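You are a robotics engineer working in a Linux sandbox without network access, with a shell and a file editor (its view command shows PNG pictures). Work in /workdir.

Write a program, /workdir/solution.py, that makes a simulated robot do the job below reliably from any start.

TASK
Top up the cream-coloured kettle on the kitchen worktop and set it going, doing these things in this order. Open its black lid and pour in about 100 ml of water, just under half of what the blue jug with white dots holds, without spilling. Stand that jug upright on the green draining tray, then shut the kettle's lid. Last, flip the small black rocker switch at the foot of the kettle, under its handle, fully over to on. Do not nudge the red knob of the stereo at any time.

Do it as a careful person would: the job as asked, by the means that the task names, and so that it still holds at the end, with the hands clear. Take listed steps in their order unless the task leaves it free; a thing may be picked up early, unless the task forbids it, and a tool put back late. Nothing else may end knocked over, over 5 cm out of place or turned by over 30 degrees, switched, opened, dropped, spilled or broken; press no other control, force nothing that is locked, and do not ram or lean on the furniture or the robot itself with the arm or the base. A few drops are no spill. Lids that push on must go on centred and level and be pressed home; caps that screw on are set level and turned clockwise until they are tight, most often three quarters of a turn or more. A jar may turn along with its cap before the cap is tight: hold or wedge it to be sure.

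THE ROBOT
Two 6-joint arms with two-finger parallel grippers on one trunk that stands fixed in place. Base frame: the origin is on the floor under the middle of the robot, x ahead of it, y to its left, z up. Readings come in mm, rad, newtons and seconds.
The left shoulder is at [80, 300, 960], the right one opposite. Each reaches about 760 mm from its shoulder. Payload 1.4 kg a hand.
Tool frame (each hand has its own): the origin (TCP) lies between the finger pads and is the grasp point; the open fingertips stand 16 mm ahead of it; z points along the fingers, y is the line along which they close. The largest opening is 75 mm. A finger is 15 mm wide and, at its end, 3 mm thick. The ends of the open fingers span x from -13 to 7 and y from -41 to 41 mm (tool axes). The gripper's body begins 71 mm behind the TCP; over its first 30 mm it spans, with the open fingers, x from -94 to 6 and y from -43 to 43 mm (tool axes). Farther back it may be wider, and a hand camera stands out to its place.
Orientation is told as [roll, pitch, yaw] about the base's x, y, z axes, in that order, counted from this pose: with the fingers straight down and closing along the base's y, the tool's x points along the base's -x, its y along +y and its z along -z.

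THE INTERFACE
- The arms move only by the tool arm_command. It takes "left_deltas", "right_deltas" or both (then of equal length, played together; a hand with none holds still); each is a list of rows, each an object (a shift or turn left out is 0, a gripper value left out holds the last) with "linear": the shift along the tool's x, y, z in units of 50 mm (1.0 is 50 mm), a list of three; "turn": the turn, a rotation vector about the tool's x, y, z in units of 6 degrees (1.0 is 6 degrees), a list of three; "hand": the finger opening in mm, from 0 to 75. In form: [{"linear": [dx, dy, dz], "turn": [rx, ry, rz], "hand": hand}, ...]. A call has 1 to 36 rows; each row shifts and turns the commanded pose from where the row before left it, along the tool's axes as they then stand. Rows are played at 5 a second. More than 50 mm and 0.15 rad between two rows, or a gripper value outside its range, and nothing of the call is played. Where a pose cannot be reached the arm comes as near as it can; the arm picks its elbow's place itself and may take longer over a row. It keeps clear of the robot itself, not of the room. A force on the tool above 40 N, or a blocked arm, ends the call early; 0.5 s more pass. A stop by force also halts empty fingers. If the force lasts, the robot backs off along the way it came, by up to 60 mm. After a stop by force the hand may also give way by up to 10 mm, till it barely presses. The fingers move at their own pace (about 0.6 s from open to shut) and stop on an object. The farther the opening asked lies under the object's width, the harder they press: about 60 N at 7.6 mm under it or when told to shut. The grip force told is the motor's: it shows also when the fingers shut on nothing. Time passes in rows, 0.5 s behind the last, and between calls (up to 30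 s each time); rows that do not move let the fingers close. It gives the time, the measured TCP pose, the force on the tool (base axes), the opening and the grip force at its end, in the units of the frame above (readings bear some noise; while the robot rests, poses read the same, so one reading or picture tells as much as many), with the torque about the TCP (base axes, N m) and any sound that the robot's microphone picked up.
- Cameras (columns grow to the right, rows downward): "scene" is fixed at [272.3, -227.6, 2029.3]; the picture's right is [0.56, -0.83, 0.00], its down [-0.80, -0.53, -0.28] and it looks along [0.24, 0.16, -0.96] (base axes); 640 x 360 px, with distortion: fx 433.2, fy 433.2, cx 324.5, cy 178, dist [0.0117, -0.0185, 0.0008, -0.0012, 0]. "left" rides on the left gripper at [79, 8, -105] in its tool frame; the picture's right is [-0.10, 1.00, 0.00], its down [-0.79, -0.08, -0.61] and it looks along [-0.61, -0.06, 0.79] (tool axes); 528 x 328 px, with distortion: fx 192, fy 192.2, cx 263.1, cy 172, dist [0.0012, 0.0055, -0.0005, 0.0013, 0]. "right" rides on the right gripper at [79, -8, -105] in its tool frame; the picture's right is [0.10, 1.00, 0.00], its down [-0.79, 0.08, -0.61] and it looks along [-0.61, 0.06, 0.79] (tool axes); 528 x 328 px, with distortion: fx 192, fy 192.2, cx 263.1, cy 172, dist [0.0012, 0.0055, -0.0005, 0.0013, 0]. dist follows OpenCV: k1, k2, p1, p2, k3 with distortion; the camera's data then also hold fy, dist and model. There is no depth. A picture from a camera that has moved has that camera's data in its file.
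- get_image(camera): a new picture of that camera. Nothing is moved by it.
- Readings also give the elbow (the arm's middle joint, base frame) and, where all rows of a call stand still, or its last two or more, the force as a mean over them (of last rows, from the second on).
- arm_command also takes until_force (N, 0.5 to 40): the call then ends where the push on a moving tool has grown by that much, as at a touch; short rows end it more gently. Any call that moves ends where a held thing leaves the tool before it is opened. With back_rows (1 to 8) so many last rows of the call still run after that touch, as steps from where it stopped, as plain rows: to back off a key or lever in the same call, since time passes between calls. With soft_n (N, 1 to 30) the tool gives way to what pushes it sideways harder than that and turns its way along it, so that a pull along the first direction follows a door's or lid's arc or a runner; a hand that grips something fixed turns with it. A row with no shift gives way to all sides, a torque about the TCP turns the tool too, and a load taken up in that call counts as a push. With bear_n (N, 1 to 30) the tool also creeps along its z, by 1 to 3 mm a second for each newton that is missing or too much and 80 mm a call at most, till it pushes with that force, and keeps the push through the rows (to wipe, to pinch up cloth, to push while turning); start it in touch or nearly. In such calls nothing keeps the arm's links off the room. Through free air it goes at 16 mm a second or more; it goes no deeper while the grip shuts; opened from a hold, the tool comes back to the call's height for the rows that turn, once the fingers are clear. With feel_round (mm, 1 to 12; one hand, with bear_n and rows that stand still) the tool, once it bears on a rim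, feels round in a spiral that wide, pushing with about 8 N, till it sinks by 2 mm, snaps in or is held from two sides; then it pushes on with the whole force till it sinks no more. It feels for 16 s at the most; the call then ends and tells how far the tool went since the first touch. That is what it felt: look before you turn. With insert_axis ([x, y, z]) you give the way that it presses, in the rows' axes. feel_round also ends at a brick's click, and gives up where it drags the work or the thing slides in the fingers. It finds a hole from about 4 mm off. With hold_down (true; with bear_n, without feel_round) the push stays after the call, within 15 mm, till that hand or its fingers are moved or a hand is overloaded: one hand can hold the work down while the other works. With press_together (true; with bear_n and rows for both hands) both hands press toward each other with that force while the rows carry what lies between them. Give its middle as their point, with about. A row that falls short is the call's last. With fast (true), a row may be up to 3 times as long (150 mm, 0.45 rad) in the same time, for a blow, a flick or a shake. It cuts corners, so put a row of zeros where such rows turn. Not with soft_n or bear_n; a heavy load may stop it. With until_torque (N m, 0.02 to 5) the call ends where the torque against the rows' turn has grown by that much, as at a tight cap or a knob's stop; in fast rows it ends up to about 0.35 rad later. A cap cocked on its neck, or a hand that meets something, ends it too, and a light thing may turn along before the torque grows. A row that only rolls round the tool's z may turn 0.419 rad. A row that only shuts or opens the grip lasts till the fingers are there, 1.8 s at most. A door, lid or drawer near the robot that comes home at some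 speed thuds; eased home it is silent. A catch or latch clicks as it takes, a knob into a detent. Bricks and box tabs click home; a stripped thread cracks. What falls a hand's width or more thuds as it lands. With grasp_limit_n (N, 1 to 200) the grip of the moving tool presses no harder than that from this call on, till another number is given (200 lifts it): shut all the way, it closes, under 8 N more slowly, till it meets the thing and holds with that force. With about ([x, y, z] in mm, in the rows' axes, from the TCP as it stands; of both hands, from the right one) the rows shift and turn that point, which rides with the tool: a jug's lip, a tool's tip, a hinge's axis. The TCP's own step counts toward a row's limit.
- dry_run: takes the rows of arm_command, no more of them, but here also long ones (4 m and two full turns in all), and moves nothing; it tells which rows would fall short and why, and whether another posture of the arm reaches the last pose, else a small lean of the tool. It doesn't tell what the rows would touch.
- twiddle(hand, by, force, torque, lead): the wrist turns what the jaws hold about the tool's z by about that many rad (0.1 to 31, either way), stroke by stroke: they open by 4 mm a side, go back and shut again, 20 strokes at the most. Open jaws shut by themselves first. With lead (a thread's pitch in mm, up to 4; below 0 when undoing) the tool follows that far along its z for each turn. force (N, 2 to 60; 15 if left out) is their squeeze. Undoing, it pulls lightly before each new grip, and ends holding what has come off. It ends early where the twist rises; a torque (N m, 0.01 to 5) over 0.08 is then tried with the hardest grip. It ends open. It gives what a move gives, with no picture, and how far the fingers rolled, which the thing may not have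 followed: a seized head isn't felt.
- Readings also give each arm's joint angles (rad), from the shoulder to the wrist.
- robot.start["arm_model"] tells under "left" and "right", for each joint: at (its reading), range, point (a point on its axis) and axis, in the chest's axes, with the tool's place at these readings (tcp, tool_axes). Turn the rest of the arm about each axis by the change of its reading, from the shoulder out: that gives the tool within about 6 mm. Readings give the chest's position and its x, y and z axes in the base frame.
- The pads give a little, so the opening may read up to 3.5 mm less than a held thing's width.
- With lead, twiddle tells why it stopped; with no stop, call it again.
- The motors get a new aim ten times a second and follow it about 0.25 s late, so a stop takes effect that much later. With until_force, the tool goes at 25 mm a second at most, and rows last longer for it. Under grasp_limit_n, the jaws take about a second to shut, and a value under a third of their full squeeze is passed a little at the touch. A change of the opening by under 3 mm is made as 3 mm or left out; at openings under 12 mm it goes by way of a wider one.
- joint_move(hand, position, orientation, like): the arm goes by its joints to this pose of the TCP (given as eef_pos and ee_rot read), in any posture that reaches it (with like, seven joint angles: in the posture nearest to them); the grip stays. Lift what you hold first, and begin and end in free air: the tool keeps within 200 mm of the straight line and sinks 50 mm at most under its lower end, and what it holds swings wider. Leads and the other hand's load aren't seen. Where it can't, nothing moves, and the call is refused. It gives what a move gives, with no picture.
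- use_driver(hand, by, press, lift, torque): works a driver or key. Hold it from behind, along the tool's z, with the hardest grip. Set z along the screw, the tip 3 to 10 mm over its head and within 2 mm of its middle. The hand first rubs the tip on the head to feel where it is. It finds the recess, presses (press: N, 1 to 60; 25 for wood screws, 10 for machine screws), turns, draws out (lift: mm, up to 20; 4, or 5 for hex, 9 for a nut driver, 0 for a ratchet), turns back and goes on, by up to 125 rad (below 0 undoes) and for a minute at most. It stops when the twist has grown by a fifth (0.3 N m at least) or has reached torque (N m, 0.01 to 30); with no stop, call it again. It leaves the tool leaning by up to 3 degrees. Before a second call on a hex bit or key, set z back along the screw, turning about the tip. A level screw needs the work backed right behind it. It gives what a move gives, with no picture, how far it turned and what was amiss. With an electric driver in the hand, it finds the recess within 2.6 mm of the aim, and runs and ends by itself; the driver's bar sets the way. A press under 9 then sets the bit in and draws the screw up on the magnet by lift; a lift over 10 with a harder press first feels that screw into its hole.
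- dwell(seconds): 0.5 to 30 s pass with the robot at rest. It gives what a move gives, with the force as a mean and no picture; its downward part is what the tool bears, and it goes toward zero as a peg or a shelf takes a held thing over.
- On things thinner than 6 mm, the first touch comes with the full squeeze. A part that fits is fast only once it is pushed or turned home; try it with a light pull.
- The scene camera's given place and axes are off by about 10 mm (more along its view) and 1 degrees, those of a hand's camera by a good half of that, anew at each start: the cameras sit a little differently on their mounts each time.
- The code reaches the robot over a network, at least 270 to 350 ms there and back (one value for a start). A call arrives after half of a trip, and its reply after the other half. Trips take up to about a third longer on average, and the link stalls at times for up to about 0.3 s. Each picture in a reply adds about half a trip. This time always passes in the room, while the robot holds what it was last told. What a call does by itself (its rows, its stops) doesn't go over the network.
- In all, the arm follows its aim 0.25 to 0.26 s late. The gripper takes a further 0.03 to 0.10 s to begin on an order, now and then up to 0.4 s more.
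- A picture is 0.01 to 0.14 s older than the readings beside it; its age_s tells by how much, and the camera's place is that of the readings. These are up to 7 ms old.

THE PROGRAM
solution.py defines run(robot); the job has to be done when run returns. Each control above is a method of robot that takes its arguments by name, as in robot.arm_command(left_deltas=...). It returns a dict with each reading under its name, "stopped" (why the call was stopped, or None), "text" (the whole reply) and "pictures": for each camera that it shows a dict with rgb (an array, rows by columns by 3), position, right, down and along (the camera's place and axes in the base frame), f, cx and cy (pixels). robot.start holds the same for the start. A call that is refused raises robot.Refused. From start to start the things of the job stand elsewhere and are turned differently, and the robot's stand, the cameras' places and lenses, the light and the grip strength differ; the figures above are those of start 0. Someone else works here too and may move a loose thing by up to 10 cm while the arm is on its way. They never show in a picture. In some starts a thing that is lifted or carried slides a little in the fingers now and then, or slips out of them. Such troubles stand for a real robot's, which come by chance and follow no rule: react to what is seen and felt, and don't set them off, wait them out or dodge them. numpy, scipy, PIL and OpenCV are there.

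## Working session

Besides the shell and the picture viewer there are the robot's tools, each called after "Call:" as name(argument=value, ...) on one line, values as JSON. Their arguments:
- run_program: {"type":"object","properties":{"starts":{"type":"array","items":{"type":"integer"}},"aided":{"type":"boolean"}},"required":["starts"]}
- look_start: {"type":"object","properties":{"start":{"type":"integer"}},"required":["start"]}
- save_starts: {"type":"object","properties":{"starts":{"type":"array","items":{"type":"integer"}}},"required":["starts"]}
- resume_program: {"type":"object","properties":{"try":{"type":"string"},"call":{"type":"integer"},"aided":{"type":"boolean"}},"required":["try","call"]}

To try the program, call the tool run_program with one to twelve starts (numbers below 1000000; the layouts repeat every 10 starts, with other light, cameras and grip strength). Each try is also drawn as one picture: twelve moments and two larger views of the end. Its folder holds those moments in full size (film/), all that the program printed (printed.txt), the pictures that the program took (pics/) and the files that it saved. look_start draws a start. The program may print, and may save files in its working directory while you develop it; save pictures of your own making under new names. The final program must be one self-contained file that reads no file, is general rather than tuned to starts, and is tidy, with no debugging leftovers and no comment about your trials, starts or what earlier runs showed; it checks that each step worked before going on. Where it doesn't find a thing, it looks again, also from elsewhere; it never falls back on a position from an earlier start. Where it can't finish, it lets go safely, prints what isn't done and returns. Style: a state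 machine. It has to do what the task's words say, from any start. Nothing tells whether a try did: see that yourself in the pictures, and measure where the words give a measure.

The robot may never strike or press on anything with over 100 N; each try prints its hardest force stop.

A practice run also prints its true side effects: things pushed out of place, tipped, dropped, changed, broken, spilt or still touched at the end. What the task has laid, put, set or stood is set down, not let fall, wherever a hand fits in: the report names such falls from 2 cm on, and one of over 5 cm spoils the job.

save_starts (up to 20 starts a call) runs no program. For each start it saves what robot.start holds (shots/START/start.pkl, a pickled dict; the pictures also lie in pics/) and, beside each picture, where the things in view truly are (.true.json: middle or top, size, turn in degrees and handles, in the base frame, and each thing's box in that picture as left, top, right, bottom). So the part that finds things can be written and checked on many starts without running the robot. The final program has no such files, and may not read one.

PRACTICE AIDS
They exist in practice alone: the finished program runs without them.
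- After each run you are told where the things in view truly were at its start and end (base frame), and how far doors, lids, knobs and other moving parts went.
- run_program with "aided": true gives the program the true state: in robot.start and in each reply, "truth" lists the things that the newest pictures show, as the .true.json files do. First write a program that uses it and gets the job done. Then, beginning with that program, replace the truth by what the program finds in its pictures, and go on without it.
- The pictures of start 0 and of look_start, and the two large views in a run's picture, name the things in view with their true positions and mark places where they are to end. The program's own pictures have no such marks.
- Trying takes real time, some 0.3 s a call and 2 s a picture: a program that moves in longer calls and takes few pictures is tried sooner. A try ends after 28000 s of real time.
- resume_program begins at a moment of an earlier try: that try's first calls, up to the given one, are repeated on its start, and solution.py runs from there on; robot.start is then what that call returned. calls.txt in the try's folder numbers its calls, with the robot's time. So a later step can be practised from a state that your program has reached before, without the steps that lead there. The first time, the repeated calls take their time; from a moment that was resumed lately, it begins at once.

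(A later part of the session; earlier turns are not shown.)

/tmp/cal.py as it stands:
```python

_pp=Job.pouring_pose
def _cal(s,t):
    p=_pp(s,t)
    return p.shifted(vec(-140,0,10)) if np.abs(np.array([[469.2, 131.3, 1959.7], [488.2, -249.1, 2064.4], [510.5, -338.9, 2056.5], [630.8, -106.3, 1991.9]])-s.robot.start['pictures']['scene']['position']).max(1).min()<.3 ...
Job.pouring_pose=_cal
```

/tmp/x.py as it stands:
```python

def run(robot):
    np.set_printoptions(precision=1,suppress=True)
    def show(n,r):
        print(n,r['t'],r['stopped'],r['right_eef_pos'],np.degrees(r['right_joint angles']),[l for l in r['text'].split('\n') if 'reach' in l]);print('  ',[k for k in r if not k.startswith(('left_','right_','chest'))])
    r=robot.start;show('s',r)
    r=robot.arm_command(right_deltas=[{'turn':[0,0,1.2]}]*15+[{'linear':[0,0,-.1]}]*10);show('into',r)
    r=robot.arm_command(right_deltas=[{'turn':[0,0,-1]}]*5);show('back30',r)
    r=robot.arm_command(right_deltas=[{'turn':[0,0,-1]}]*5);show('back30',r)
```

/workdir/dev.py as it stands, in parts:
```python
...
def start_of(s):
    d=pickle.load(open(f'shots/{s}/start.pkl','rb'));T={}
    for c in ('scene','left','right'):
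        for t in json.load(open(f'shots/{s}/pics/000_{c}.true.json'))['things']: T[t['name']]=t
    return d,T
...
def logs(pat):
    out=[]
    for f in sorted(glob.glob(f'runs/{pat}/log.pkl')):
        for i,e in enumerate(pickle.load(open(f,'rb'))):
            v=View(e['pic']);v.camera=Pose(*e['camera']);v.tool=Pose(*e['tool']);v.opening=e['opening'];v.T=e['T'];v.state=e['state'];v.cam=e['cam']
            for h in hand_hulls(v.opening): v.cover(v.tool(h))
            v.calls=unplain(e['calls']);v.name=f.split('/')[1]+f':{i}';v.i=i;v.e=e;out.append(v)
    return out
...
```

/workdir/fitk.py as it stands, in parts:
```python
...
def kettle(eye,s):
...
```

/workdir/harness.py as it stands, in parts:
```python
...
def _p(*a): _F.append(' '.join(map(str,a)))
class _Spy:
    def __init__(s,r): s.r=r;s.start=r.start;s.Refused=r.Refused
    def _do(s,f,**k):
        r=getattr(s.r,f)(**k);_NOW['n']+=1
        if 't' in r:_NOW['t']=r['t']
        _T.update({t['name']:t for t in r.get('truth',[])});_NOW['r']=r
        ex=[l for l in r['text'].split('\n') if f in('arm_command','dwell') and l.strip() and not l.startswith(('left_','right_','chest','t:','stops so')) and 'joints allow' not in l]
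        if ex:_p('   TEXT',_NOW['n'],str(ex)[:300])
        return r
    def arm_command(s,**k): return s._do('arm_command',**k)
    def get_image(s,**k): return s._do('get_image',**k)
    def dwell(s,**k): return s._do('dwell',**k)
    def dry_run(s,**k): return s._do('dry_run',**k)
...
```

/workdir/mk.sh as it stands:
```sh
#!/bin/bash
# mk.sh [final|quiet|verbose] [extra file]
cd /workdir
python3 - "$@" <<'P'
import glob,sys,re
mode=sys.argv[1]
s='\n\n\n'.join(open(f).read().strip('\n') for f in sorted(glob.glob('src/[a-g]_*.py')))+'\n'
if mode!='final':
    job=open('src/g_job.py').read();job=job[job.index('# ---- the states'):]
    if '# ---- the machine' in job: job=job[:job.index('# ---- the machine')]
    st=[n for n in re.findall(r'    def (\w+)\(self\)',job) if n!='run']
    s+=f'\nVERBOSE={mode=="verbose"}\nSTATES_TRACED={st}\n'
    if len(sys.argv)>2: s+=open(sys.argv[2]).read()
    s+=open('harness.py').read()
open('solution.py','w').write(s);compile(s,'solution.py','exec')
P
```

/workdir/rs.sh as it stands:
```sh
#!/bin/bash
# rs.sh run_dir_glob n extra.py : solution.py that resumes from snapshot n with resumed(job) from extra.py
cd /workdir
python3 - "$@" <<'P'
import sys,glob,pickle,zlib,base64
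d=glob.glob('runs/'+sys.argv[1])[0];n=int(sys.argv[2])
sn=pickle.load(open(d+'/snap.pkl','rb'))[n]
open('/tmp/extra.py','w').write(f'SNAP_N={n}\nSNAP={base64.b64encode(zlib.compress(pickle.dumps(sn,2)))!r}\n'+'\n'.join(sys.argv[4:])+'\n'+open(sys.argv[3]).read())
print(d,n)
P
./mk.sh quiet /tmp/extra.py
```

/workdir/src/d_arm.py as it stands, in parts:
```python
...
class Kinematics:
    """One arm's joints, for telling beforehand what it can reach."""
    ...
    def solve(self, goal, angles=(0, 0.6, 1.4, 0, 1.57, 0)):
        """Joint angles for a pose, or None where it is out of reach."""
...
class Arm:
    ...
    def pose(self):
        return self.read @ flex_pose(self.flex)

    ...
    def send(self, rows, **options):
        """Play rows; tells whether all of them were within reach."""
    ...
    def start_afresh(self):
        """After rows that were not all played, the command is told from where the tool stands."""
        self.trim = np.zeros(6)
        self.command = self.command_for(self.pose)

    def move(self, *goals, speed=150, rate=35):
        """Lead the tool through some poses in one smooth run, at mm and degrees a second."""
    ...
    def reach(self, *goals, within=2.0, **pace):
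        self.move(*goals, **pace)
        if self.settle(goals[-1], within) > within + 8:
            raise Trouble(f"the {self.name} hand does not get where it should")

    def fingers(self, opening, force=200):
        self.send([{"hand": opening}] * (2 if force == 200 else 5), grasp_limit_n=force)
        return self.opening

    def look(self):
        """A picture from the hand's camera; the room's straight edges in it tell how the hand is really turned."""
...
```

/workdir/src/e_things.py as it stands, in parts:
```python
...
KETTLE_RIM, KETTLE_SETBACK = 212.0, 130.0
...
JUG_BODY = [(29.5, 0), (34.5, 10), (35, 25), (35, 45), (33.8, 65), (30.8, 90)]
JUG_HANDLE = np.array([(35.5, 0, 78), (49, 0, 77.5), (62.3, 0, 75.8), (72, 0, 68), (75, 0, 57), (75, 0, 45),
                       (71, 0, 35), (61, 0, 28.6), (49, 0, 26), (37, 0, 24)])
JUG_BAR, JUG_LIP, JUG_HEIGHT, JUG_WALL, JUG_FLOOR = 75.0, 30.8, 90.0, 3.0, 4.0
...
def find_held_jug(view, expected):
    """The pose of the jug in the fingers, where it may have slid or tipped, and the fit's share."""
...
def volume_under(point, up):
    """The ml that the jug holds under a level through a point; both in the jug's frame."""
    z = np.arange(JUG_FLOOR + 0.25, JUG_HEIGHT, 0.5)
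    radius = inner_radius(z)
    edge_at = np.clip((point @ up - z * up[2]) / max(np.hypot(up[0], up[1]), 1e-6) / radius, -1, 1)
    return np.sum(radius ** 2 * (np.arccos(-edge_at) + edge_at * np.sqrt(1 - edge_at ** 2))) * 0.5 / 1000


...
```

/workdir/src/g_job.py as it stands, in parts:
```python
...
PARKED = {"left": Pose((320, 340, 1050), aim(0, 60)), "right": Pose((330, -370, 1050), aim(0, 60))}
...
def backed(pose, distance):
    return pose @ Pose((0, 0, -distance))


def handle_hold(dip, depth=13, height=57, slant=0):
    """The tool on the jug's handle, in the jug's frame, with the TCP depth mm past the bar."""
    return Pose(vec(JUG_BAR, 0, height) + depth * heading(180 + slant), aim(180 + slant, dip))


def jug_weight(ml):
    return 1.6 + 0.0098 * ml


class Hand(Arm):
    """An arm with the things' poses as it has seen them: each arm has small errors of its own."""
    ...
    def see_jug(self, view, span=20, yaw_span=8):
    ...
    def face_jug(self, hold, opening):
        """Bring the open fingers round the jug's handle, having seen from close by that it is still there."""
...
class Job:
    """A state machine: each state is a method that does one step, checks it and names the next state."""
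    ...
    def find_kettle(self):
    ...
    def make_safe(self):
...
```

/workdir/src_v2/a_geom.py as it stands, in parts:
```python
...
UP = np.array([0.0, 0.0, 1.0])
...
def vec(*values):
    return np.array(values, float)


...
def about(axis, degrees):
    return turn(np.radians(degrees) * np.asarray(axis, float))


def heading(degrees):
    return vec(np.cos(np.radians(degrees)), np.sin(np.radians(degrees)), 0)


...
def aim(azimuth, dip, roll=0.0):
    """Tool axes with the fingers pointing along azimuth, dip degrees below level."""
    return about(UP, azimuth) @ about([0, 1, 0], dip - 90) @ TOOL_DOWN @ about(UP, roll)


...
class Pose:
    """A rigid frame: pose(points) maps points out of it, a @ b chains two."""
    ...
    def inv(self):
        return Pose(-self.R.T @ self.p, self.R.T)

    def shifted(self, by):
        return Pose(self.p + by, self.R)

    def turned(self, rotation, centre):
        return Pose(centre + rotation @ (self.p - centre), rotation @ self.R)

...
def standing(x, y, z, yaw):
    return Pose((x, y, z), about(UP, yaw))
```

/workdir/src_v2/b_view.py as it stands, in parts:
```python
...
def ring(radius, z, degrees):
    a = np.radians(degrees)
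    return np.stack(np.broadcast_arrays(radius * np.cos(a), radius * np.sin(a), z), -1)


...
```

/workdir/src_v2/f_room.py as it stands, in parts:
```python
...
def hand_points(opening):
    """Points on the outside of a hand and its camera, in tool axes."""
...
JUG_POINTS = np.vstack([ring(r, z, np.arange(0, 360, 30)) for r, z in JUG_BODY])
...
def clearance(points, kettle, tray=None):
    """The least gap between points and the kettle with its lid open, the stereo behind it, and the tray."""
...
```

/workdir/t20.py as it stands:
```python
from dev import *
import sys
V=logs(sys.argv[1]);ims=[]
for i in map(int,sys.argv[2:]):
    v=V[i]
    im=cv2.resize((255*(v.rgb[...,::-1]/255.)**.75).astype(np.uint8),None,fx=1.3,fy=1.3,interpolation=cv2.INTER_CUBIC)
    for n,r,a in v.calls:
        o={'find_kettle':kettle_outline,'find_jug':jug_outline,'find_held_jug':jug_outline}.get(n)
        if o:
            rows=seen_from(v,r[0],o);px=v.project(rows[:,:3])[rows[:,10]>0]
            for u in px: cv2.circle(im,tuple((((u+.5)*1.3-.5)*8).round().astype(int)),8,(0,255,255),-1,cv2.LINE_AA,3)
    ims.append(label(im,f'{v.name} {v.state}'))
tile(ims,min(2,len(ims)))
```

```bash
cd /workdir && grep -vE "^    move" runs/021_start9/log.txt | awk '/^== gauge/{c++} c>=1' | cut -c1-170 | head -90; cat runs/021_start9/printed.txt | tail -5; ls runs/021_start9
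```

```text
== gauge #77 t=150.9
  look17 right #81 t=158.2 at [594.5 -51.2 980.7] flex [-0.2  0.9  1.2] open 20.2
   find_jug (P([550.6 -28.  833.6] yaw -174.0 tilt 0.0), 0.80)  TRUE [546.4 -27.6] z 830.0 yaw -174.0 tilt 0
   jug_from_above (P([550.3 -27.7 833.7] yaw -173.9 tilt 0.5), 0.82) 
   water_level (57.50, 0.28) 
  look18 right #85 t=164.4 at [570.9 -69.3 984.6] flex [-0.2  1.   1. ] open 20.2
   find_jug (P([550.5 -28.7 832.3] yaw -176.4 tilt 0.0), 0.65)  TRUE [546.4 -27.6] z 830.0 yaw -174.0 tilt 0
   jug_from_above (P([550.8 -29.  832.2] yaw -176.5 tilt 0.2), 0.63) 
   water_level (57.12, 0.27) 
   ML (168.10, 168.10)
== pour #88 t=174.4
  look19 left #90 t=178.2 at [ 389.4  -26.7 1016.1] flex [ 1.  -1.3 -0.1] open 75.0
   find_jug (P([548.4 -28.2 829.8] yaw -176.0 tilt 0.0), 0.80)  TRUE [546.4 -27.6] z 830.0 yaw -174.0 tilt 0
  look20 left #94 t=183.9 at [432.5 -37.3 890.4] flex [-1.2 -0.3 -0.5] open 40.0
   find_kettle (P([618.7 172.9 829. ] yaw -89.9 tilt 0.0), 0.69)  TRUE [610.  170.3] z 846.0 yaw -90.0 tilt 0
   find_jug (P([557.4 -24.2 834.5] yaw -175.1 tilt 0.0), 0.50)  TRUE [546.4 -27.6] z 830.0 yaw -174.0 tilt 0
   shut 11.0 57.2
  look21 left #101 t=196.8 at [497.2 -30.  926.2] flex [-0.6 -0.5 -0.1] open 11.0
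   find_held_jug (P([550.8 -25.2 858.3] yaw -175.6 tilt 4.1), 0.58)  TRUE [545.4 -28.4] z 858.0 yaw -176.0 tilt 4
  look22 left #103 t=203.5 at [ 419.7  186.6 1154.8] flex [-1.6 -0.5 -0.1] open 11.0
   find_held_jug (P([ 472.   190.4 1083.1] yaw -175.0 tilt 2.6), 0.57)  TRUE [465.4 191.6] z 1083.0 yaw -176.0 tilt 6
  look23 left #107 t=212.5 at [ 423.   197.3 1144.6] flex [-1.2  0.4 -0. ] open 11.0
   find_held_jug (P([ 476.4  244.1 1089.2] yaw -176.2 tilt 37.7), 0.55)  TRUE [468.4 218.4] z 1071.0 yaw -174.0 tilt 37
   find_kettle (P([619.6 166.8 828.6] yaw -90.8 tilt 0.0), 0.96)  TRUE [610.  170.3] z 846.0 yaw -90.0 tilt 0
  look24 left #110 t=222.5 at [ 424.5  180.4 1117.3] flex [-1.4  1.1 -0.4] open 11.0
   find_held_jug (P([ 473.7  252.5 1096.6] yaw -175.4 tilt 73.5), 0.57)  TRUE [468.2 210.5] z 1067.0 yaw -171.0 tilt 73
  look25 left #112 t=225.9 at [ 424.4  180.3 1117.2] flex [-1.   1.2 -0.3] open 11.0
   find_held_jug (P([ 475.   252.4 1096.6] yaw -175.2 tilt 73.4), 0.60)  TRUE [468.2 210.5] z 1067.0 yaw -171.0 tilt 73
  look26 left #117 t=240.8 at [492.2 -31.3 939. ] flex [-1.1 -0.  -0.4] open 11.0
   find_held_jug (P([542.8 -27.6 870.8] yaw -174.9 tilt 4.7), 0.55)  TRUE [537.4 -28. ] z 869.0 yaw -175.0 tilt 4
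   TEXT 119 ['left hand out of reach, approached as far as the arm can: row 1 (row 1: joint 4 at its end (1 is at the shoulder); short by 4.0 mm and 0.017 rad)']
   TEXT 120 ['left hand out of reach, approached as far as the arm can: row 5 (row 5: joint 4 at its end (1 is at the shoulder); short by 5.0 mm and 0.017 rad)']
   TEXT 121 ['left hand out of reach, approached as far as the arm can: row 9 (row 9: joint 4 at its end (1 is at the shoulder); short by 6.0 mm and 0.017 rad)']
   TEXT 123 ['left hand out of reach, approached as far as the arm can: row 3 (row 3: joint 4 at its end (1 is at the shoulder); short by 9.0 mm and 0.017 rad)']
== gauge #124 t=257.4
  look27 right #129 t=267.7 at [600.4 -50.4 983.7] flex [-0.1  1.   0.9] open 20.2
   find_jug (P([550.1 -26.6 833.1] yaw -176.0 tilt 0.0), 0.82)  TRUE [545.4 -25. ] z 830.0 yaw -175.0 tilt 0
   jug_from_above (P([549.3 -25.8 833.5] yaw -176.0 tilt 0.7), 0.91) 
   water_level (30.50, 0.38) 
  look28 right #132 t=272.4 at [568.7 -69.2 980.2] flex [-0.4  0.8  1.1] open 20.2
   find_jug (P([550.1 -26.4 832.6] yaw -178.6 tilt 0.0), 0.63)  TRUE [545.4 -25. ] z 830.0 yaw -175.0 tilt 0
   jug_from_above (P([550.1 -26.4 832.6] yaw -178.7 tilt 0.1), 0.63) 
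   water_level (29.89, 0.41) 
   ML (168.10, 80.57)
== pour #135 t=282.5
  look29 left #137 t=286.3 at [ 398.4  -32.5 1021.2] flex [-0.1 -0.7 -0.3] open 40.0
   find_jug (P([547.5 -23.  827.6] yaw -176.0 tilt 0.0), 0.84)  TRUE [545.4 -25. ] z 830.0 yaw -175.0 tilt 0
  look30 left #141 t=291.8 at [433.8 -31.4 888.2] flex [-0.8 -0.1 -0.5] open 40.0
   find_kettle (P([620.3 172.1 828.4] yaw -90.2 tilt 0.0), 0.70)  TRUE [610.  170.3] z 846.0 yaw -90.0 tilt 0
   find_jug (P([555.3 -23.1 834.8] yaw -177.4 tilt 0.0), 0.50)  TRUE [545.4 -25. ] z 830.0 yaw -175.0 tilt 0
   shut 11.4 56.3
  look31 left #147 t=302.5 at [494.9 -26.2 930.4] flex [-0.8 -0.3 -0.2] open 11.4
   find_held_jug (P([555.9 -23.1 863.5] yaw -178.1 tilt 0.2), 0.59)  TRUE [547.5 -24.8] z 865.0 yaw -177.0 tilt 0
  look32 left #149 t=309.2 at [ 417.8  186.2 1158. ] flex [-1.  -0.8 -0. ] open 11.4
   find_held_jug (P([ 480.7  189.7 1089.5] yaw -175.4 tilt 4.3), 0.60)  TRUE [470.4 192. ] z 1092.0 yaw -175.0 tilt 3
  look33 left #152 t=318.0 at [ 422.1  190.2 1134.6] flex [-1.1  0.8 -0.3] open 11.4
   find_held_jug (P([ 473.9  257.2 1095.2] yaw -175.4 tilt 57.7), 0.63)  TRUE [470.3 218.7] z 1071.0 yaw -173.0 tilt 58
   find_kettle (P([618.6 168.5 827.5] yaw -90.0 tilt 0.0), 0.89)  TRUE [610.  170.3] z 846.0 yaw -90.0 tilt 0
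  look34 left #156 t=325.9 at [ 423.7  176.8 1113.9] flex [-1.   1.3 -0.6] open 11.4
   find_held_jug (P([ 476.2  252.5 1097.3] yaw -176.1 tilt 76.6), 0.66)  TRUE [472.3 207.7] z 1070.0 yaw -173.0 tilt 77
  look35 left #158 t=329.6 at [ 423.7  176.7 1113.7] flex [-0.8  1.3 -0.4] open 11.4
   find_held_jug (P([ 480.7  252.3 1098.1] yaw -177.4 tilt 76.8), 0.67)  TRUE [471.3 207.7] z 1070.0 yaw -173.0 tilt 77
  look36 left #163 t=344.5 at [492.1 -28.1 947.2] flex [-0.9 -0.4 -0.1] open 11.2
   find_held_jug (P([552.7 -25.9 876.8] yaw -176.1 tilt 2.5), 0.43)  TRUE [540.5 -28.8] z 872.0 yaw -177.0 tilt 7
== gauge #171 t=362.4
  look37 right #176 t=372.7 at [600.  -51.2 980.6] flex [-0.4  0.6  1.1] open 20.2
   find_jug (P([543.6 -28.7 834.5] yaw -176.0 tilt 0.0), 0.89)  TRUE [539.5 -28.2] z 830.0 yaw -178.0 tilt 0
   jug_from_above (P([546.1 -30.1 833.2] yaw -176.2 tilt 1.5), 0.96) 
   water_level (23.17, 0.43) 
  look38 right #179 t=377.5 at [565.5 -68.  980.2] flex [-0.2  1.   1.1] open 20.2
   find_jug (P([543.6 -29.9 832.4] yaw -177.2 tilt 0.0), 0.71)  TRUE [539.5 -28.2] z 830.0 yaw -178.0 tilt 0
   jug_from_above (P([543.4 -29.9 832.4] yaw -177.2 tilt 0.3), 0.71) 
   water_level (25.06, 0.45) 
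   ML (168.10, 61.27)
== stand_jug #181 t=383.8
  look39 right #188 t=392.9 at [440.5 -34.  921.9] flex [-0.4  0.4  1.1] open 40.2
   find_kettle (P([614.6 172.1 835.4] yaw -80.7 tilt 0.0), 0.74)  TRUE [610.  170.3] z 846.0 yaw -90.0 tilt 0
   find_jug (P([541.  -26.4 835. ] yaw -176.0 tilt 0.0), 0.63)  TRUE [539.5 -28.2] z 830.0 yaw -178.0 tilt 0
   shut 10.7 57.2
  look40 right #195 t=405.5 at [482.1 -26.5 948.3] flex [-0.4  0.2  0.8] open 10.6
   find_held_jug (P([541.7 -21.8 887.6] yaw -175.9 tilt 0.5), 0.75)  TRUE [541.4 -22.4] z 880.0 yaw -176.0 tilt 3
  look41 right #197 t=410.7 at [ 621.  -216.3  952.1] flex [-1.6  0.5  0.7] open 10.6
   find_held_jug (P([ 683.1 -214.5  891.4] yaw -179.0 tilt 0.7), 0.84)  TRUE [ 680.5 -216. ] z 889.0 yaw 180.0 tilt 1
  look42 right #199 t=413.1 at [ 621.4 -216.9  938.5] flex [-1.2  0.5  1. ] open 10.6
   find_held_jug (P([ 684.2 -216.9  878.8] yaw 179.7 tilt 0.4), 0.86)  TRUE [ 681.5 -220.4] z 877.0 yaw 179.0 tilt 0
  look43 right #207 t=427.9 at [ 525.8 -213.4  945.3] flex [-1.   0.2  1.4] open 39.7
   find_jug (P([ 672.6 -217.4  836.3] yaw -180.0 tilt 0.0), 0.90)  TRUE [ 673.5 -221.4] z 834.0 yaw 179.0 tilt 0
== shut_lid #208 t=431.5
  look44 left #211 t=436.0 at [ 425.1  187.4 1061.4] flex [-0.7 -1.   0.8] open 75.0
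   find_kettle (P([614.6 170.5 827.2] yaw -90.2 tilt 0.0), 0.90)  TRUE [610.  170.3] z 846.0 yaw -90.0 tilt 0
In fetch_jug: the jug's handle is not between the fingers.
Done.
calls.txt
film
film.png
log.pkl
log.txt
pics
printed.txt
snap.pkl
solution.py
```

```bash
cd /workdir && for s in 0 1 2 3 4 5 6 7 8 9 10 11; do echo "$s: $(grep -h ' ML' runs/021_start$s/log.txt | tr -d '\n')"; done; python3 - <<'P'
from dev import *
print(volume_under(90*UP,UP))
d,T=start_of(0);print(T['coffee bean jug'])
v=logs('021_start0');print(v[14].T['coffee bean jug']);print(v[15].T['coffee bean jug'])
P
python3 t20.py 021_start0 14 15; cp pics/z.png pics/z1.png; python3 t20.py 021_start9 20 21
```

```text
0:    ML (165.03, 165.03)
1: 
2:    ML (166.57, 166.57)
3:    ML (165.03, 165.03)
4:    ML (165.03, 165.03)
5:    ML (168.10, 168.10)
6: 
7: 
8:    ML (154.18, 154.18)
9:    ML (168.10, 168.10)   ML (168.10, 80.57)   ML (168.10, 61.27)
10:    ML (168.10, 168.10)
11:    ML (168.10, 168.10)
258.2650208838034
{'name': 'coffee bean jug', 'centre': [676.0, -60.0, 875.0], 'size': [120.0, 68.0, 90.0], 'yaw': 180.0, 'tilt': 0, 'foot_top_z': [830.0, 920.0], 'handles': [[624.0, -60.0, 884.0]], 'box': [357, 292, 417, 346]}
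{'name': 'coffee bean jug', 'centre': [520.0, -82.0, 875.0], 'size': [120.0, 68.0, 90.0], 'yaw': -176.0, 'tilt': 0, 'foot_top_z': [830.0, 920.0], 'handles': [[468.0, -86.0, 884.0]]}
{'name': 'coffee bean jug', 'centre': [504.0, -84.0, 895.0], 'size': [120.0, 68.0, 90.0], 'yaw': -176.0, 'tilt': 26, 'foot_top_z': [828.0, 962.0], 'handles': [[461.0, -87.0, 926.0]]}
```

View /workdir/pics/z1.png

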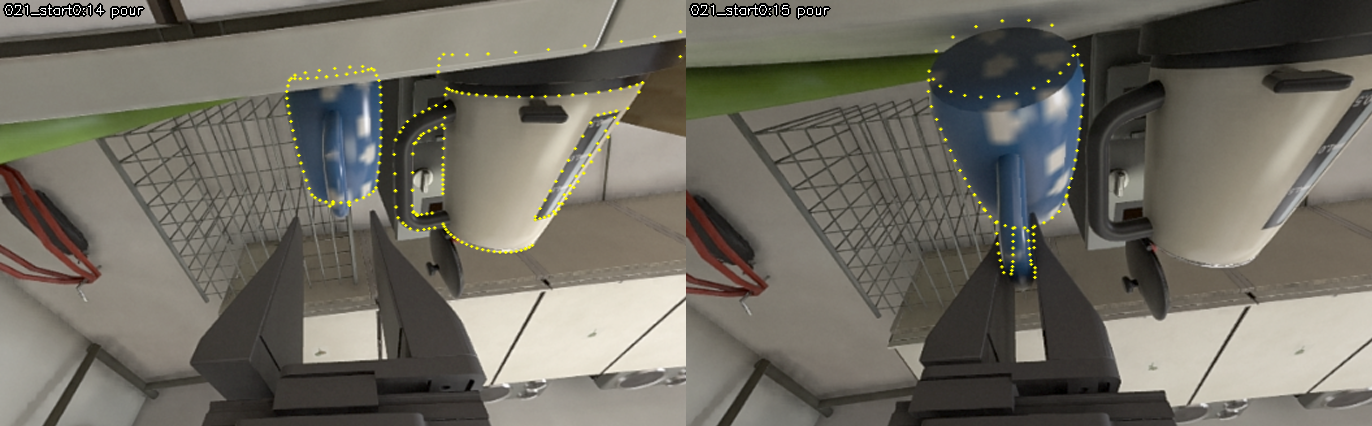

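View /workdir/pics/z.png

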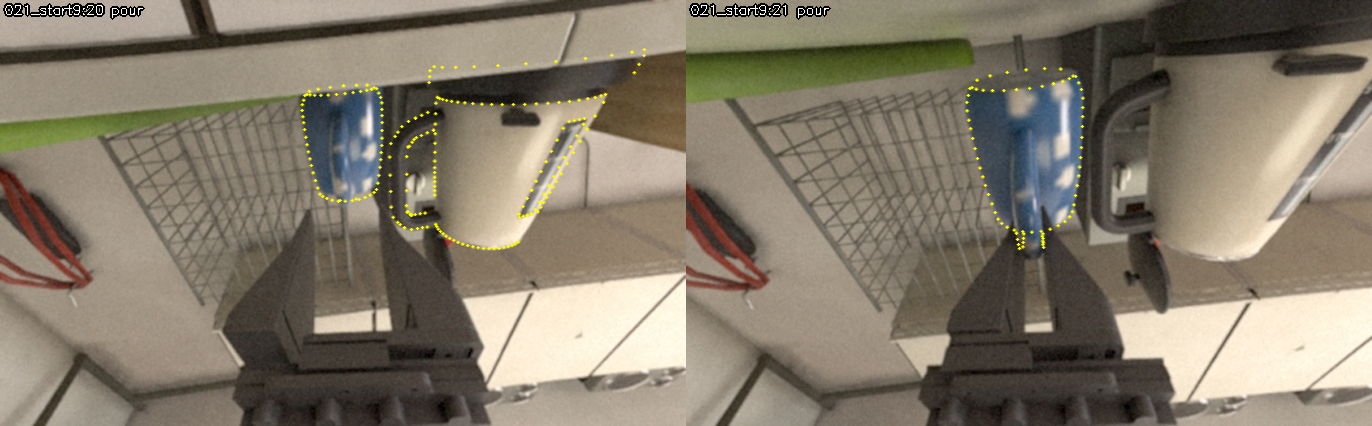

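```bash
cd /workdir && python3 - <<'P'
s=open('harness.py').read()
if 'def print(' not in s:
    s=s.replace("class _Spy:","def print(*a):\n    _p('PRINT',*a)\n    if _NOW.setdefault('np',0)<8 or str(a[0]).startswith(('Done','Not done','EXC')):_bi.print(*[str(x)[:110] for x in a])\n    _NOW['np']+=1\nclass _Spy:")
open('harness.py','w').write(s)
P
cat > x_hold.py <<'P'
def resumed(job):
    left=job.left
    left.jug = job.right.jug.shifted(left.kettle.p - job.right.kettle.p)
    before = Pose(left.jug.p + [-150, 0, 190], aim(0, 30))
    left.move(before);left.see_jug(left.look(),30)
    def tr():
        t=_T['coffee bean jug'];return t['tilt']
    for h in HOLDS:
        hold=handle_hold(*h)
        try:
            left.face_jug(hold,40)
            o=left.fingers(0);at=left.pose;cmd=left.trim.copy()
            v=left.look();j,sh=find_held_jug(v,left.pose@hold.inv());rel=j.inv()@left.pose
            left.load,left.load_centre=jug_weight(166),hold.inv()(vec(8,0,35))
            left.move(at.shifted(32*UP),at.shifted(24*UP),speed=40)
            left.look();out=[tr()]
            for f in (35,20,10):
                if tr()>9:break
                left.fingers(0,f);left.look();out.append(tr())
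            _p('RES',h,'open',o,'tool in jug',rel.p,out)
            left.move(at,speed=25);left.load=0;left.trim=np.zeros(6);left.move(at.shifted(-2*UP),speed=20)
            left.fingers(40);left.move(backed(left.pose,55),speed=60)
            left.see_jug(left.look(),30);left.jug=standing(*left.jug.p,left.jug.yaw)
        except Trouble as e:
            _p('RES',h,'TROUBLE',e);left.start_afresh();left.fingers(40);left.move(backed(left.pose,55),speed=60)
P
./rs.sh 021_start0 68 x_hold.py "HOLDS=[(3,13,57),(3,20,57),(3,13,47),(3,20,47),(3,2,50),(3,20,66),(3,20,73),(3,10,66),(12,18,57)]"
```

```text
runs/021_start0 68
```

Call:
resume_program(try="021_start0", call=68, aided=true)

```text
start 0: the program ran to its end; ended at 357 s after 141 calls; force stops 0; side effects: none; picture: runs/022_start0/film.png
truly, at the start (base frame, mm): kettle lid middle [611.0, 117.0, 1045.0], turned to -0.0 degrees (shut 0.0, open 82.0); coffee bean jug middle [676.0, -60.0, 875.0], turned 180.0 degrees; kettle middle [610.0, 89.0, 944.0], turned -90.0 degrees; draining tray middle [685.0, -338.0, 842.0], turned -58.0 degrees; kettle switch middle [513.0, 65.0, 868.0], turned to -0.0 degrees (shut 0.0, open 14.0); stereo power knob middle [727.0, 255.0, 1020.0], turned to 0.0 degrees (shut 0.0, open 70.0); honey jar middle [560.0, 380.0, 883.0], turned -120.0 degrees; honey jar lid middle [560.0, 380.0, 936.0], turned -120.0 degrees; far kitchen drawer middle [657.0, -360.0, 725.0], slid to 0.0 (shut 0.0, open 343.0); low crate middle [585.0, 470.0, 915.0], turned -90.0 degrees; kettle base middle [610.0, 120.0, 841.0], turned -90.0 degrees; cream tub middle [610.0, 540.0, 897.0], turned -140.0 degrees; cream tub cap middle [610.0, 540.0, 957.0], turned -140.0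 degrees; near kitchen drawer middle [657.0, 480.0, 725.0], slid to 0.0 (shut 0.0, open 343.0); near cassette flap middle [731.0, 225.0, 911.0], turned to -0.0 degrees (shut 0.0, open 38.0)
truly, at the end (base frame, mm): kettle lid middle [611.0, 67.0, 1102.0], turned to 82.0 degrees (shut 0.0, open 82.0); coffee bean jug middle [466.0, -119.0, 875.0], turned -170.0 degrees; kettle middle [610.0, 89.0, 944.0], turned -90.0 degrees; draining tray middle [685.0, -338.0, 842.0], turned -58.0 degrees; kettle switch middle [514.0, 64.0, 868.0], turned to 0.0 degrees (shut 0.0, open 14.0); stereo power knob middle [727.0, 255.0, 1020.0], turned to 0.0 degrees (shut 0.0, open 70.0); kettle base middle [610.0, 120.0, 841.0], turned -90.0 degrees; middle kitchen drawer middle [657.0, 60.0, 725.0], slid to 0.0 (shut 0.0, open 343.0); far kitchen drawer middle [657.0, -360.0, 725.0], slid to 0.0 (shut 0.0, open 343.0); stereo tuning knob middle [727.0, 65.0, 1020.0], turned to 0.0 degrees (shut 0.0, open 270.0); far cassette flap middle [731.0, 95.0, 911.0], turned to -0.0 degrees (shut 0.0, open 38.0)
truly, parts that move: kettle lid turns from 0 (shut) to 82 (open) degrees: -0 at the start, -0 to 82 on the way, 82 at the end; kettle switch turns from 0 (shut) to 14 (open) degrees: -0 at the start, -0 to -0 on the way, 0 at the end; stereo power knob turns from 0 (shut) to 70 (open) degrees: 0 at the start, 0 to 0 on the way, 0 at the end; far kitchen drawer slides from 0 (shut) to 343 (open) mm: 0 at the start, 0 to 0 on the way, 0 at the end; near kitchen drawer slides from 0 (shut) to 343 (open) mm: 0 at the start, 0 to 0 on the way, 0 at the end; near cassette flap turns from 0 (shut) to 38 (open) degrees: -0 at the start, -0 to -0 on the way, -0 at the end; stereo volume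 knob turns from 0 (shut) to 240 (open) degrees: 0 at the start, 0 to 0 on the way, 0 at the end; stereo tuning knob turns from 0 (shut) to 270 (open) degrees: 0 at the start, 0 to 0 on the way, 0 at the end
```

```bash
cd /workdir; grep -E "RES|find_jug" runs/022_start0/log.txt | cut -c1-170
```

```text
   find_jug (P([541.2 -86.5 840. ] yaw -176.0 tilt 0.0), 0.84)  TRUE [542.4 -80.4] z 830.0 yaw -176.0 tilt 0
   find_jug (P([538.2 -84.8 834.9] yaw -175.7 tilt 0.0), 0.72)  TRUE [542.4 -80.4] z 830.0 yaw -176.0 tilt 0
RES (3, 13, 57) open 11.2 tool in jug [62.7  1.4 47.1] [13]
   find_jug (P([524.4 -91.9 834.5] yaw -176.0 tilt 0.0), 0.73)  TRUE [530.4 -87.4] z 830.0 yaw -176.0 tilt 0
   find_jug (P([525.3 -91.9 834.4] yaw -175.9 tilt 0.0), 0.73)  TRUE [530.4 -87.4] z 830.0 yaw -176.0 tilt 0
RES (3, 20, 57) open 10.8 tool in jug [58.   0.2 46.5] [12]
   find_jug (P([514.9 -95.9 834.7] yaw -174.2 tilt 0.0), 0.67)  TRUE [520.4 -93. ] z 830.0 yaw -175.0 tilt 0
   find_jug (P([515.2 -96.6 834.6] yaw -174.5 tilt 0.0), 0.73)  TRUE [520.4 -93. ] z 830.0 yaw -175.0 tilt 0
RES (3, 13, 47) open 10.5 tool in jug [62.8  1.6 39.1] [1, 1, 13]
   find_jug (P([513.3 -97.7 835. ] yaw -174.4 tilt 0.0), 0.73)  TRUE [519.4 -93.6] z 830.0 yaw -174.0 tilt 0
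   find_jug (P([516.4 -96.  835.5] yaw -174.1 tilt 0.0), 0.69)  TRUE [519.4 -93.6] z 830.0 yaw -174.0 tilt 0
RES (3, 20, 47) open 10.1 tool in jug [54.3  0.  40.7] [10]
   find_jug (P([510.1 -99.8 844.8] yaw -174.6 tilt 0.0), 0.34)  TRUE [514.2 -95.5] z 830.0 yaw -171.0 tilt 0
   find_jug (P([508.6 -99.7 835.4] yaw -173.1 tilt 0.0), 0.62)  TRUE [514.2 -95.5] z 830.0 yaw -171.0 tilt 0
RES (3, 2, 50) open 11.5 tool in jug [74.8  1.9 42.7] [8, 11]
   find_jug (P([523.3 -97.1 847.5] yaw -170.7 tilt 0.0), 0.41)  TRUE [508.3 -98.3] z 830.0 yaw -173.0 tilt 0
   find_jug (P([523.4 -96.7 846. ] yaw -170.2 tilt 0.0), 0.38)  TRUE [508.3 -98.3] z 830.0 yaw -173.0 tilt 0
RES (3, 20, 66) TROUBLE the jug is not where it was
   find_jug (P([ 502.9 -101.2  834.3] yaw -173.1 tilt 0.0), 0.81)  TRUE [508.3 -98.3] z 830.0 yaw -173.0 tilt 0
RES (3, 20, 73) open 11.2 tool in jug [55.8 -0.  73.9] [1, 7, 13]
   find_jug (P([ 493.5 -110.3  836.3] yaw -173.1 tilt 0.0), 0.63)  TRUE [ 497.8 -107.6] z 830.0 yaw -166.0 tilt 0
   find_jug (P([ 492.5 -111.4  844.2] yaw -170.3 tilt 0.0), 0.35)  TRUE [ 497.8 -107.6] z 830.0 yaw -166.0 tilt 0
RES (3, 10, 66) TROUBLE the jug is not where it was
   find_jug (P([ 496.5 -110.9  846.6] yaw -173.1 tilt 0.0), 0.43)  TRUE [ 497.8 -107.6] z 830.0 yaw -166.0 tilt 0
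RES (12, 18, 57) open 11.2 tool in jug [53.8  1.4 65. ] [2, 15]
   find_jug (P([ 481.  -120.9  837. ] yaw -171.9 tilt 0.0), 0.76)  TRUE [ 488.2 -115.1] z 830.0 yaw -170.0 tilt 0
```

```bash
cd /workdir && cat t21.py; python3 - <<'P'
from dev import *
d,T=start_of(0)
k=Kinematics(d,'left');print(k.limits, k.points, k.axes, k.tool.p)
for s in range(20):
    d,T=start_of(s);print(s,d['chest position'],np.round(d['chest axes'][0],3),T['kettle']['centre'],T.get('coffee bean jug',{}).get('centre'),T.get('coffee bean jug',{}).get('yaw'),T['draining tray']['centre'],T['draining tray']['yaw'])
P
```

```text
from dev import *
exec(open('src/g_job.py').read())
d,T=start_of(0)
K=Kinematics(d,'left')
HANDLE=np.vstack([JUG_HANDLE+o for o in 6*np.vstack([np.eye(3),-np.eye(3)])])
JP=np.vstack([ring(r,z,np.arange(0,360,10)) for r,z in JUG_BODY]+[HANDLE])
def depth(t): return max((90-z)*np.cos(np.radians(t))+(r-30.8)*np.sin(np.radians(t)) for r,z in JUG_BODY)
def pp(k,tilt,az,fwd,lat,gap):
    way=heading(az-90)
    lip=k(vec(fwd,lat,KETTLE_RIM+depth(tilt)+gap))
    up=standing(*lip-JUG_LIP*way-JUG_HEIGHT*UP,az+180)
    return up.turned(about(np.cross(UP,way),tilt),lip)
def marg(t):
    a=K.solve(t)
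    if a is None: return -1
    return np.degrees(np.minimum(a-K.limits[:,0],K.limits[:,1]-a).min())
hold=handle_hold(3)
for az in (0,8,15,22):
  for fwd in (10,18,25):
    k=standing(610,120,830,-90);o=[]
    for tilt in (0,20,40,55,70,85):
        j=pp(k,tilt,az,fwd,5,16);t=j@hold
        m=[marg(pp(standing(x,y,830,-90),tilt,az,fwd,5,16)@hold) for x,y in((610,70),(610,220),(660,120))]
        o.append('%3.0f/%3.0f(%2.0f)'%(clearance(j(JP),k),clearance(t(hand_points(11)),k),min(m)))
    print(az,fwd,*o)
print([ (t,round(depth(t))) for t in range(0,91,10)])
print([ (t,round(volume_kept(t))) for t in range(0,91,5)])
[[-2.58  3.02]
 [-1.54  2.06]
 [ 0.03  3.05]
 [-1.54  1.54]
 [ 0.03  3.11]
 [-2.06  2.06]] [[  60.   299.9  919.1]
 [  80.   300.   960. ]
 [ 116.3  300.1 1221.5]
 [ 349.6  301.  1125.4]
 [ 389.2  301.2 1051.5]
 [ 349.8  301.1 1016.1]] [[ 0.  0. -1.]
 [-0.  1.  0.]
 [-0.  1.  0.]
 [-0.  1.  0.]
 [ 1.  0.  0.]
 [-0. -0.  1.]] [306.1 301.5 885. ]
0 [0.0, -0.1, 960.0] [1. 0. 0.] [610.0, 89.0, 944.0] [676.0, -60.0, 875.0] 180.0 [685.0, -338.0, 842.0] -58.0
1 [-0.0, -0.2, 960.0] [1. 0. 0.] [610.0, 189.0, 944.0] [676.0, 40.0, 875.0] 180.0 [705.0, -217.0, 842.0] 106.0
2 [0.0, -0.3, 960.0] [1. 0. 0.] [610.0, 189.0, 944.0] [676.0, 40.0, 875.0] 180.0 [622.0, -278.0, 842.0] -22.0
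3 [-0.1, 0.1, 960.0] [1. 0. 0.] [610.0, 39.0, 944.0] [676.0, -110.0, 875.0] 180.0 [633.0, -375.0, 842.0] -93.0
4 [-0.0, 0.1, 960.2] [1. 0. 0.] [610.0, 139.0, 944.0] [676.0, -10.0, 875.0] 180.0 [641.0, -310.0, 842.0] 142.0
5 [-0.1, 0.1, 959.9] [1. 0. 0.] [610.0, 139.0, 944.0] [676.0, -10.0, 875.0] 180.0 [694.0, -218.0, 842.0] 86.0
6 [0.0, 0.1, 960.1] [1. 0. 0.] [610.0, 89.0, 944.0] [716.0, -99.0, 875.0] -150.0 [708.0, -321.0, 842.0] 93.0
7 [-0.1, -0.1, 959.9] [1. 0. 0.] [660.0, 89.0, 944.0] [726.0, -60.0, 875.0] 180.0 [694.0, -266.0, 842.0] -83.0
8 [-0.0, -0.0, 960.0] [1. 0. 0.] [610.0, 189.0, 944.0] [676.0, 40.0, 875.0] 180.0 [656.0, -185.0, 842.0] -97.0
9 [-0.1, -0.0, 960.1] [1. 0. 0.] [610.0, 139.0, 944.0] [676.0, -10.0, 875.0] 180.0 [680.0, -297.0, 842.0] -37.0
10 [0.0, -0.0, 959.9] [1. 0. 0.] [610.0, 89.0, 944.0] [676.0, -60.0, 875.0] 180.0 [685.0, -338.0, 842.0] -58.0
11 [0.1, 0.0, 960.2] [1. 0. 0.] [610.0, 189.0, 944.0] [676.0, 40.0, 875.0] 180.0 [705.0, -217.0, 842.0] 106.0
12 [-0.1, -0.0, 960.1] [1. 0. 0.] [610.0, 189.0, 944.0] [676.0, 40.0, 875.0] 180.0 [622.0, -278.0, 842.0] -22.0
13 [0.1, 0.1, 960.2] [1. 0. 0.] [610.0, 39.0, 944.0] [676.0, -110.0, 875.0] 180.0 [633.0, -375.0, 842.0] -93.0
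14 [0.2, 0.2, 960.0] [1. 0. 0.] [610.0, 139.0, 944.0] [676.0, -10.0, 875.0] 180.0 [641.0, -310.0, 842.0] 142.0
15 [-0.0, -0.1, 960.1] [1. 0. 0.] [610.0, 139.0, 944.0] [676.0, -10.0, 875.0] 180.0 [694.0, -218.0, 842.0] 86.0
16 [-0.1, 0.1, 960.0] [1. 0. 0.] [610.0, 89.0, 944.0] [716.0, -99.0, 875.0] -150.0 [708.0, -321.0, 842.0] 93.0
17 [-0.0, 0.0, 960.0] [1. 0. 0.] [660.0, 89.0, 944.0] [726.0, -60.0, 875.0] 180.0 [694.0, -266.0, 842.0] -83.0
18 [-0.0, 0.1, 960.0] [1. 0. 0.] [610.0, 189.0, 944.0] [676.0, 40.0, 875.0] 180.0 [656.0, -185.0, 842.0] -97.0
19 [-0.1, -0.1, 960.0] [1. 0. 0.] [610.0, 139.0, 944.0] [676.0, -10.0, 875.0] 180.0 [680.0, -297.0, 842.0] -37.0
```

```bash
cd /workdir && cat > t29.py <<'P'
from dev import *
exec(open('src/g_job.py').read())
d,T=start_of(0)
HANDLE=np.vstack([JUG_HANDLE+o for o in 6*np.vstack([np.eye(3),-np.eye(3)])])
JP=np.vstack([ring(r,z,np.arange(0,360,10)) for r,z in JUG_BODY]+[HANDLE])
def pp(k,tilt,az):
    way=heading(az-90);lip=k(vec(11,3,KETTLE_RIM))
    jug=standing(*lip-JUG_LIP*way-JUG_HEIGHT*UP,az+180).turned(about(np.cross(UP,way),tilt),lip)
    return jug.shifted((lip[2]+np.interp(tilt,(0,35),(30,18))-jug(JUG_POINTS)[:,2].min())*UP)
for arm in('left','right'):
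  K=Kinematics(d,arm)
  def marg(t):
    a=K.solve(t)
    if a is None: return -1,9
    m=np.degrees(np.minimum(a-K.limits[:,0],K.limits[:,1]-a));return m.min(),m.argmin()
  for dip in (3,15,25,35):
    hold=handle_hold(dip)
    for az in ((-10,4,18) if arm=='left' else (4,18,32)):
      k=standing(610,120,830,-90);o=[]
      for tilt in (0,30,55,70,85):
        j=pp(k,tilt,az);t=j@hold
        m=[marg(pp(standing(x,y,830,-90),tilt,az)@hold) for x,y in((610,70),(610,220),(660,120))]
        o.append('%3.0f/%3.0f(%2.0f j%d)'%(clearance(j(JP),k),clearance(t(hand_points(11)),k),*min(m)))
      print(arm,dip,az,*o)
P
python3 t29.py
```

```text
left 3 -10  24/ 58(61 j2)  20/ 58(59 j2)  16/ 46(54 j2)  16/ 39(48 j5)  15/ 39(33 j5)
left 3 4  25/ 45(49 j4)  20/ 46(46 j4)  15/ 32(44 j4)  13/ 27(42 j4)  13/ 25(33 j5)
left 3 18  23/ 30(30 j4)  20/ 34(27 j4)  17/ 19(25 j4)  18/ 11(24 j4)  17/  9(23 j4)
left 15 -10  24/ 57(72 j4)  20/ 52(61 j4)  16/ 34(52 j4)  16/ 26(48 j4)  15/ 25(33 j5)
left 15 4  25/ 45(52 j4)  20/ 41(41 j4)  15/ 23(33 j4)  13/ 14(30 j4)  13/ 12(28 j4)
left 15 18  23/ 30(34 j4)  20/ 31(25 j4)  17/ 13(17 j4)  18/  4(13 j4)  17/  2(11 j4)
left 25 -10  24/ 55(61 j3)  20/ 48(56 j4)  16/ 25(43 j4)  16/ 17(38 j4)  15/ 16(34 j5)
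left 25 4  25/ 45(56 j3)  20/ 38(39 j4)  15/ 14(27 j4)  13/  3(21 j4)  13/  1(17 j4)
left 25 18  23/ 31(38 j3)  20/ 28(-1 j9)  17/  6(-1 j9)  18/ -4(-1 j9)  17/ -4( 2 j4)
left 35 -10  24/ 54(31 j2)  20/ 42(39 j2)  16/ 17(36 j4)  16/  3(28 j4)  15/  2(23 j4)
left 35 4  25/ 44(16 j2)  20/ 35(-1 j9)  15/  6(-1 j9)  13/  2(14 j4)  13/ -1( 8 j4)
left 35 18  23/ 31(-1 j9)  20/ 25(-1 j9)  17/ -2(-1 j9)  18/ -8(-1 j9)  17/ -8(-1 j9)
right 3 4  25/ 45(-1 j9)  20/ 46(-1 j9)  15/ 32(-1 j9)  13/ 27(-1 j9)  13/ 25(33 j5)
right 3 18  23/ 30(-1 j9)  20/ 34(-1 j9)  17/ 19(42 j2)  18/ 11(47 j5)  17/  9(33 j5)
right 3 32  20/ 16(40 j2)  20/ 22(47 j2)  18/ 10(57 j2)  15/  2(48 j5)   9/ -0(33 j5)
right 15 4  25/ 45(-1 j9)  20/ 41(-1 j9)  15/ 23(-1 j9)  13/ 14(25 j2)  13/ 12(32 j5)
right 15 18  23/ 30(-1 j9)  20/ 31(-1 j9)  17/ 13(32 j2)  18/  4(46 j5)  17/  2(33 j5)
right 15 32  20/ 16(-1 j9)  20/ 21(-1 j9)  18/  3(44 j2)  15/ -7(48 j5)   9/ -8(33 j5)
right 25 4  25/ 45(-1 j9)  20/ 38(-1 j9)  15/ 14(-1 j9)  13/  3(26 j2)  13/  1(32 j5)
right 25 18  23/ 31(-1 j9)  20/ 28(-1 j9)  17/  6(-1 j9)  18/ -4(43 j2)  17/ -4(32 j5)
right 25 32  20/ 16(-1 j9)  20/ 20(-1 j9)  18/ -2(-1 j9)  15/ -2(43 j2)   9/ -5(33 j5)
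right 35 4  25/ 44(-1 j9)  20/ 35(-1 j9)  15/  6(-1 j9)  13/  2(-1 j9)  13/ -1(32 j5)
right 35 18  23/ 31(-1 j9)  20/ 25(-1 j9)  17/ -2(-1 j9)  18/ -8(27 j2)  17/ -8(33 j5)
right 35 32  20/ 17(-1 j9)  20/ 17(-1 j9)  18/ -1(-1 j9)  15/ -4(-1 j9)   9/ -1(34 j5)
```

```bash
cd /workdir && cat mkcal.py; python3 - <<'P'
from dev import *
ids={s:np.round(start_of(s)[0]['pictures']['scene']['position'],1).tolist() for s in (0,10,11,2)}
H=[(d,p,h) for d in (10,18,26,35) for p in (4,12,19) for h in (43,51,59,67)]
import random;random.seed(1);random.shuffle(H)
lists={s:H[i::4] for i,s in enumerate(ids)}
open('/tmp/x.py','w').write(f'IDS={ids}\nLISTS={lists}\n'+'''
def run(robot):
    me=min(IDS,key=lambda s:np.linalg.norm(np.array(IDS[s])-robot.start['pictures']['scene']['position']))
    def true_jug():
        t=_T['coffee bean jug'];return standing(*(vec(*t['centre'])-22.5*heading(t['yaw']))[:2],830,t['yaw'])
    see=Hand.see_jug
    def see2(s,view,span=20,yaw_span=8):
        s.jug=true_jug().shifted([0,0,4]);ok=see(s,view,20,8);return ok
    Hand.see_jug=see2
    job=Job(robot);job.make_safe();job.find_kettle();st='find_jug'
    while st!='gauge':st=getattr(job,st)()
    job.right.move(PARKED['right'])
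    left=job.left;left.jug=job.right.jug
    left.move(Pose(left.jug.p + [-150, 0, 190], aim(0, 30)));left.see_jug(left.look(),30)
    left.fingers(40);left.reach(backed(left.jug@handle_hold(22),52),within=4);left.see_jug(left.look())
    home=true_jug();off=left.jug.p-home.p;_p('OFF',off)
    for h in LISTS[me]:
        hold=handle_hold(*h)
        try:
            j=true_jug().shifted(off)
            left.move(backed(j@hold,45));left.reach(j@hold,within=2.5,speed=45)
            o=left.fingers(0);at=left.pose
            left.load,left.load_centre=jug_weight(166),hold.inv()(vec(8,0,35))
            left.move(at.shifted(36*UP),at.shifted(26*UP),speed=50)
            v=left.look();out=[_T['coffee bean jug']['tilt']];jj,sh=find_held_jug(v,left.pose@hold.inv());rel=jj.inv()@left.pose
            for f in (36,22,13):
                if out[-1]>7:break
                left.send([{'hand':0}]*2,grasp_limit_n=f);left.look();out.append(_T['coffee bean jug']['tilt'])
            _p('RES',h,'open',o,'tool in jug',rel.p,'%.2f'%sh,out)
            left.load=0;left.trim=np.zeros(6);left.move(at.shifted(-2*UP),speed=30);left.look()
            d=home.p-true_jug().p
            if np.linalg.norm(d)>6: left.move(at.shifted(d*1.2),speed=25)
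            left.fingers(40);left.move(backed(left.pose,50),speed=80);left.look()
        except Trouble as e:
            _p('RES',h,'TROUBLE',e);left.start_afresh();left.load=0;left.fingers(40);left.move(backed(left.pose,55),speed=60);left.look()
''')
P
./mk.sh quiet /tmp/x.py
```

```text
import pickle,sys
sig=[list(map(float,pickle.load(open(f'shots/{s}/start.pkl','rb'))['pictures']['scene']['position'])) for s in range(20)]
print(len(set(map(tuple,sig))))
sel=[sig[int(s)] for s in sys.argv[1:]]
open('/tmp/cal.py','w').write(f'''
_pp=Job.pouring_pose
def _cal(s,t):
    p=_pp(s,t)
    return p.shifted(vec(-140,0,10)) if np.abs(np.array({sel})-s.robot.start['pictures']['scene']['position']).max(1).min()<.3 else p
Job.pouring_pose=_cal
''')
```

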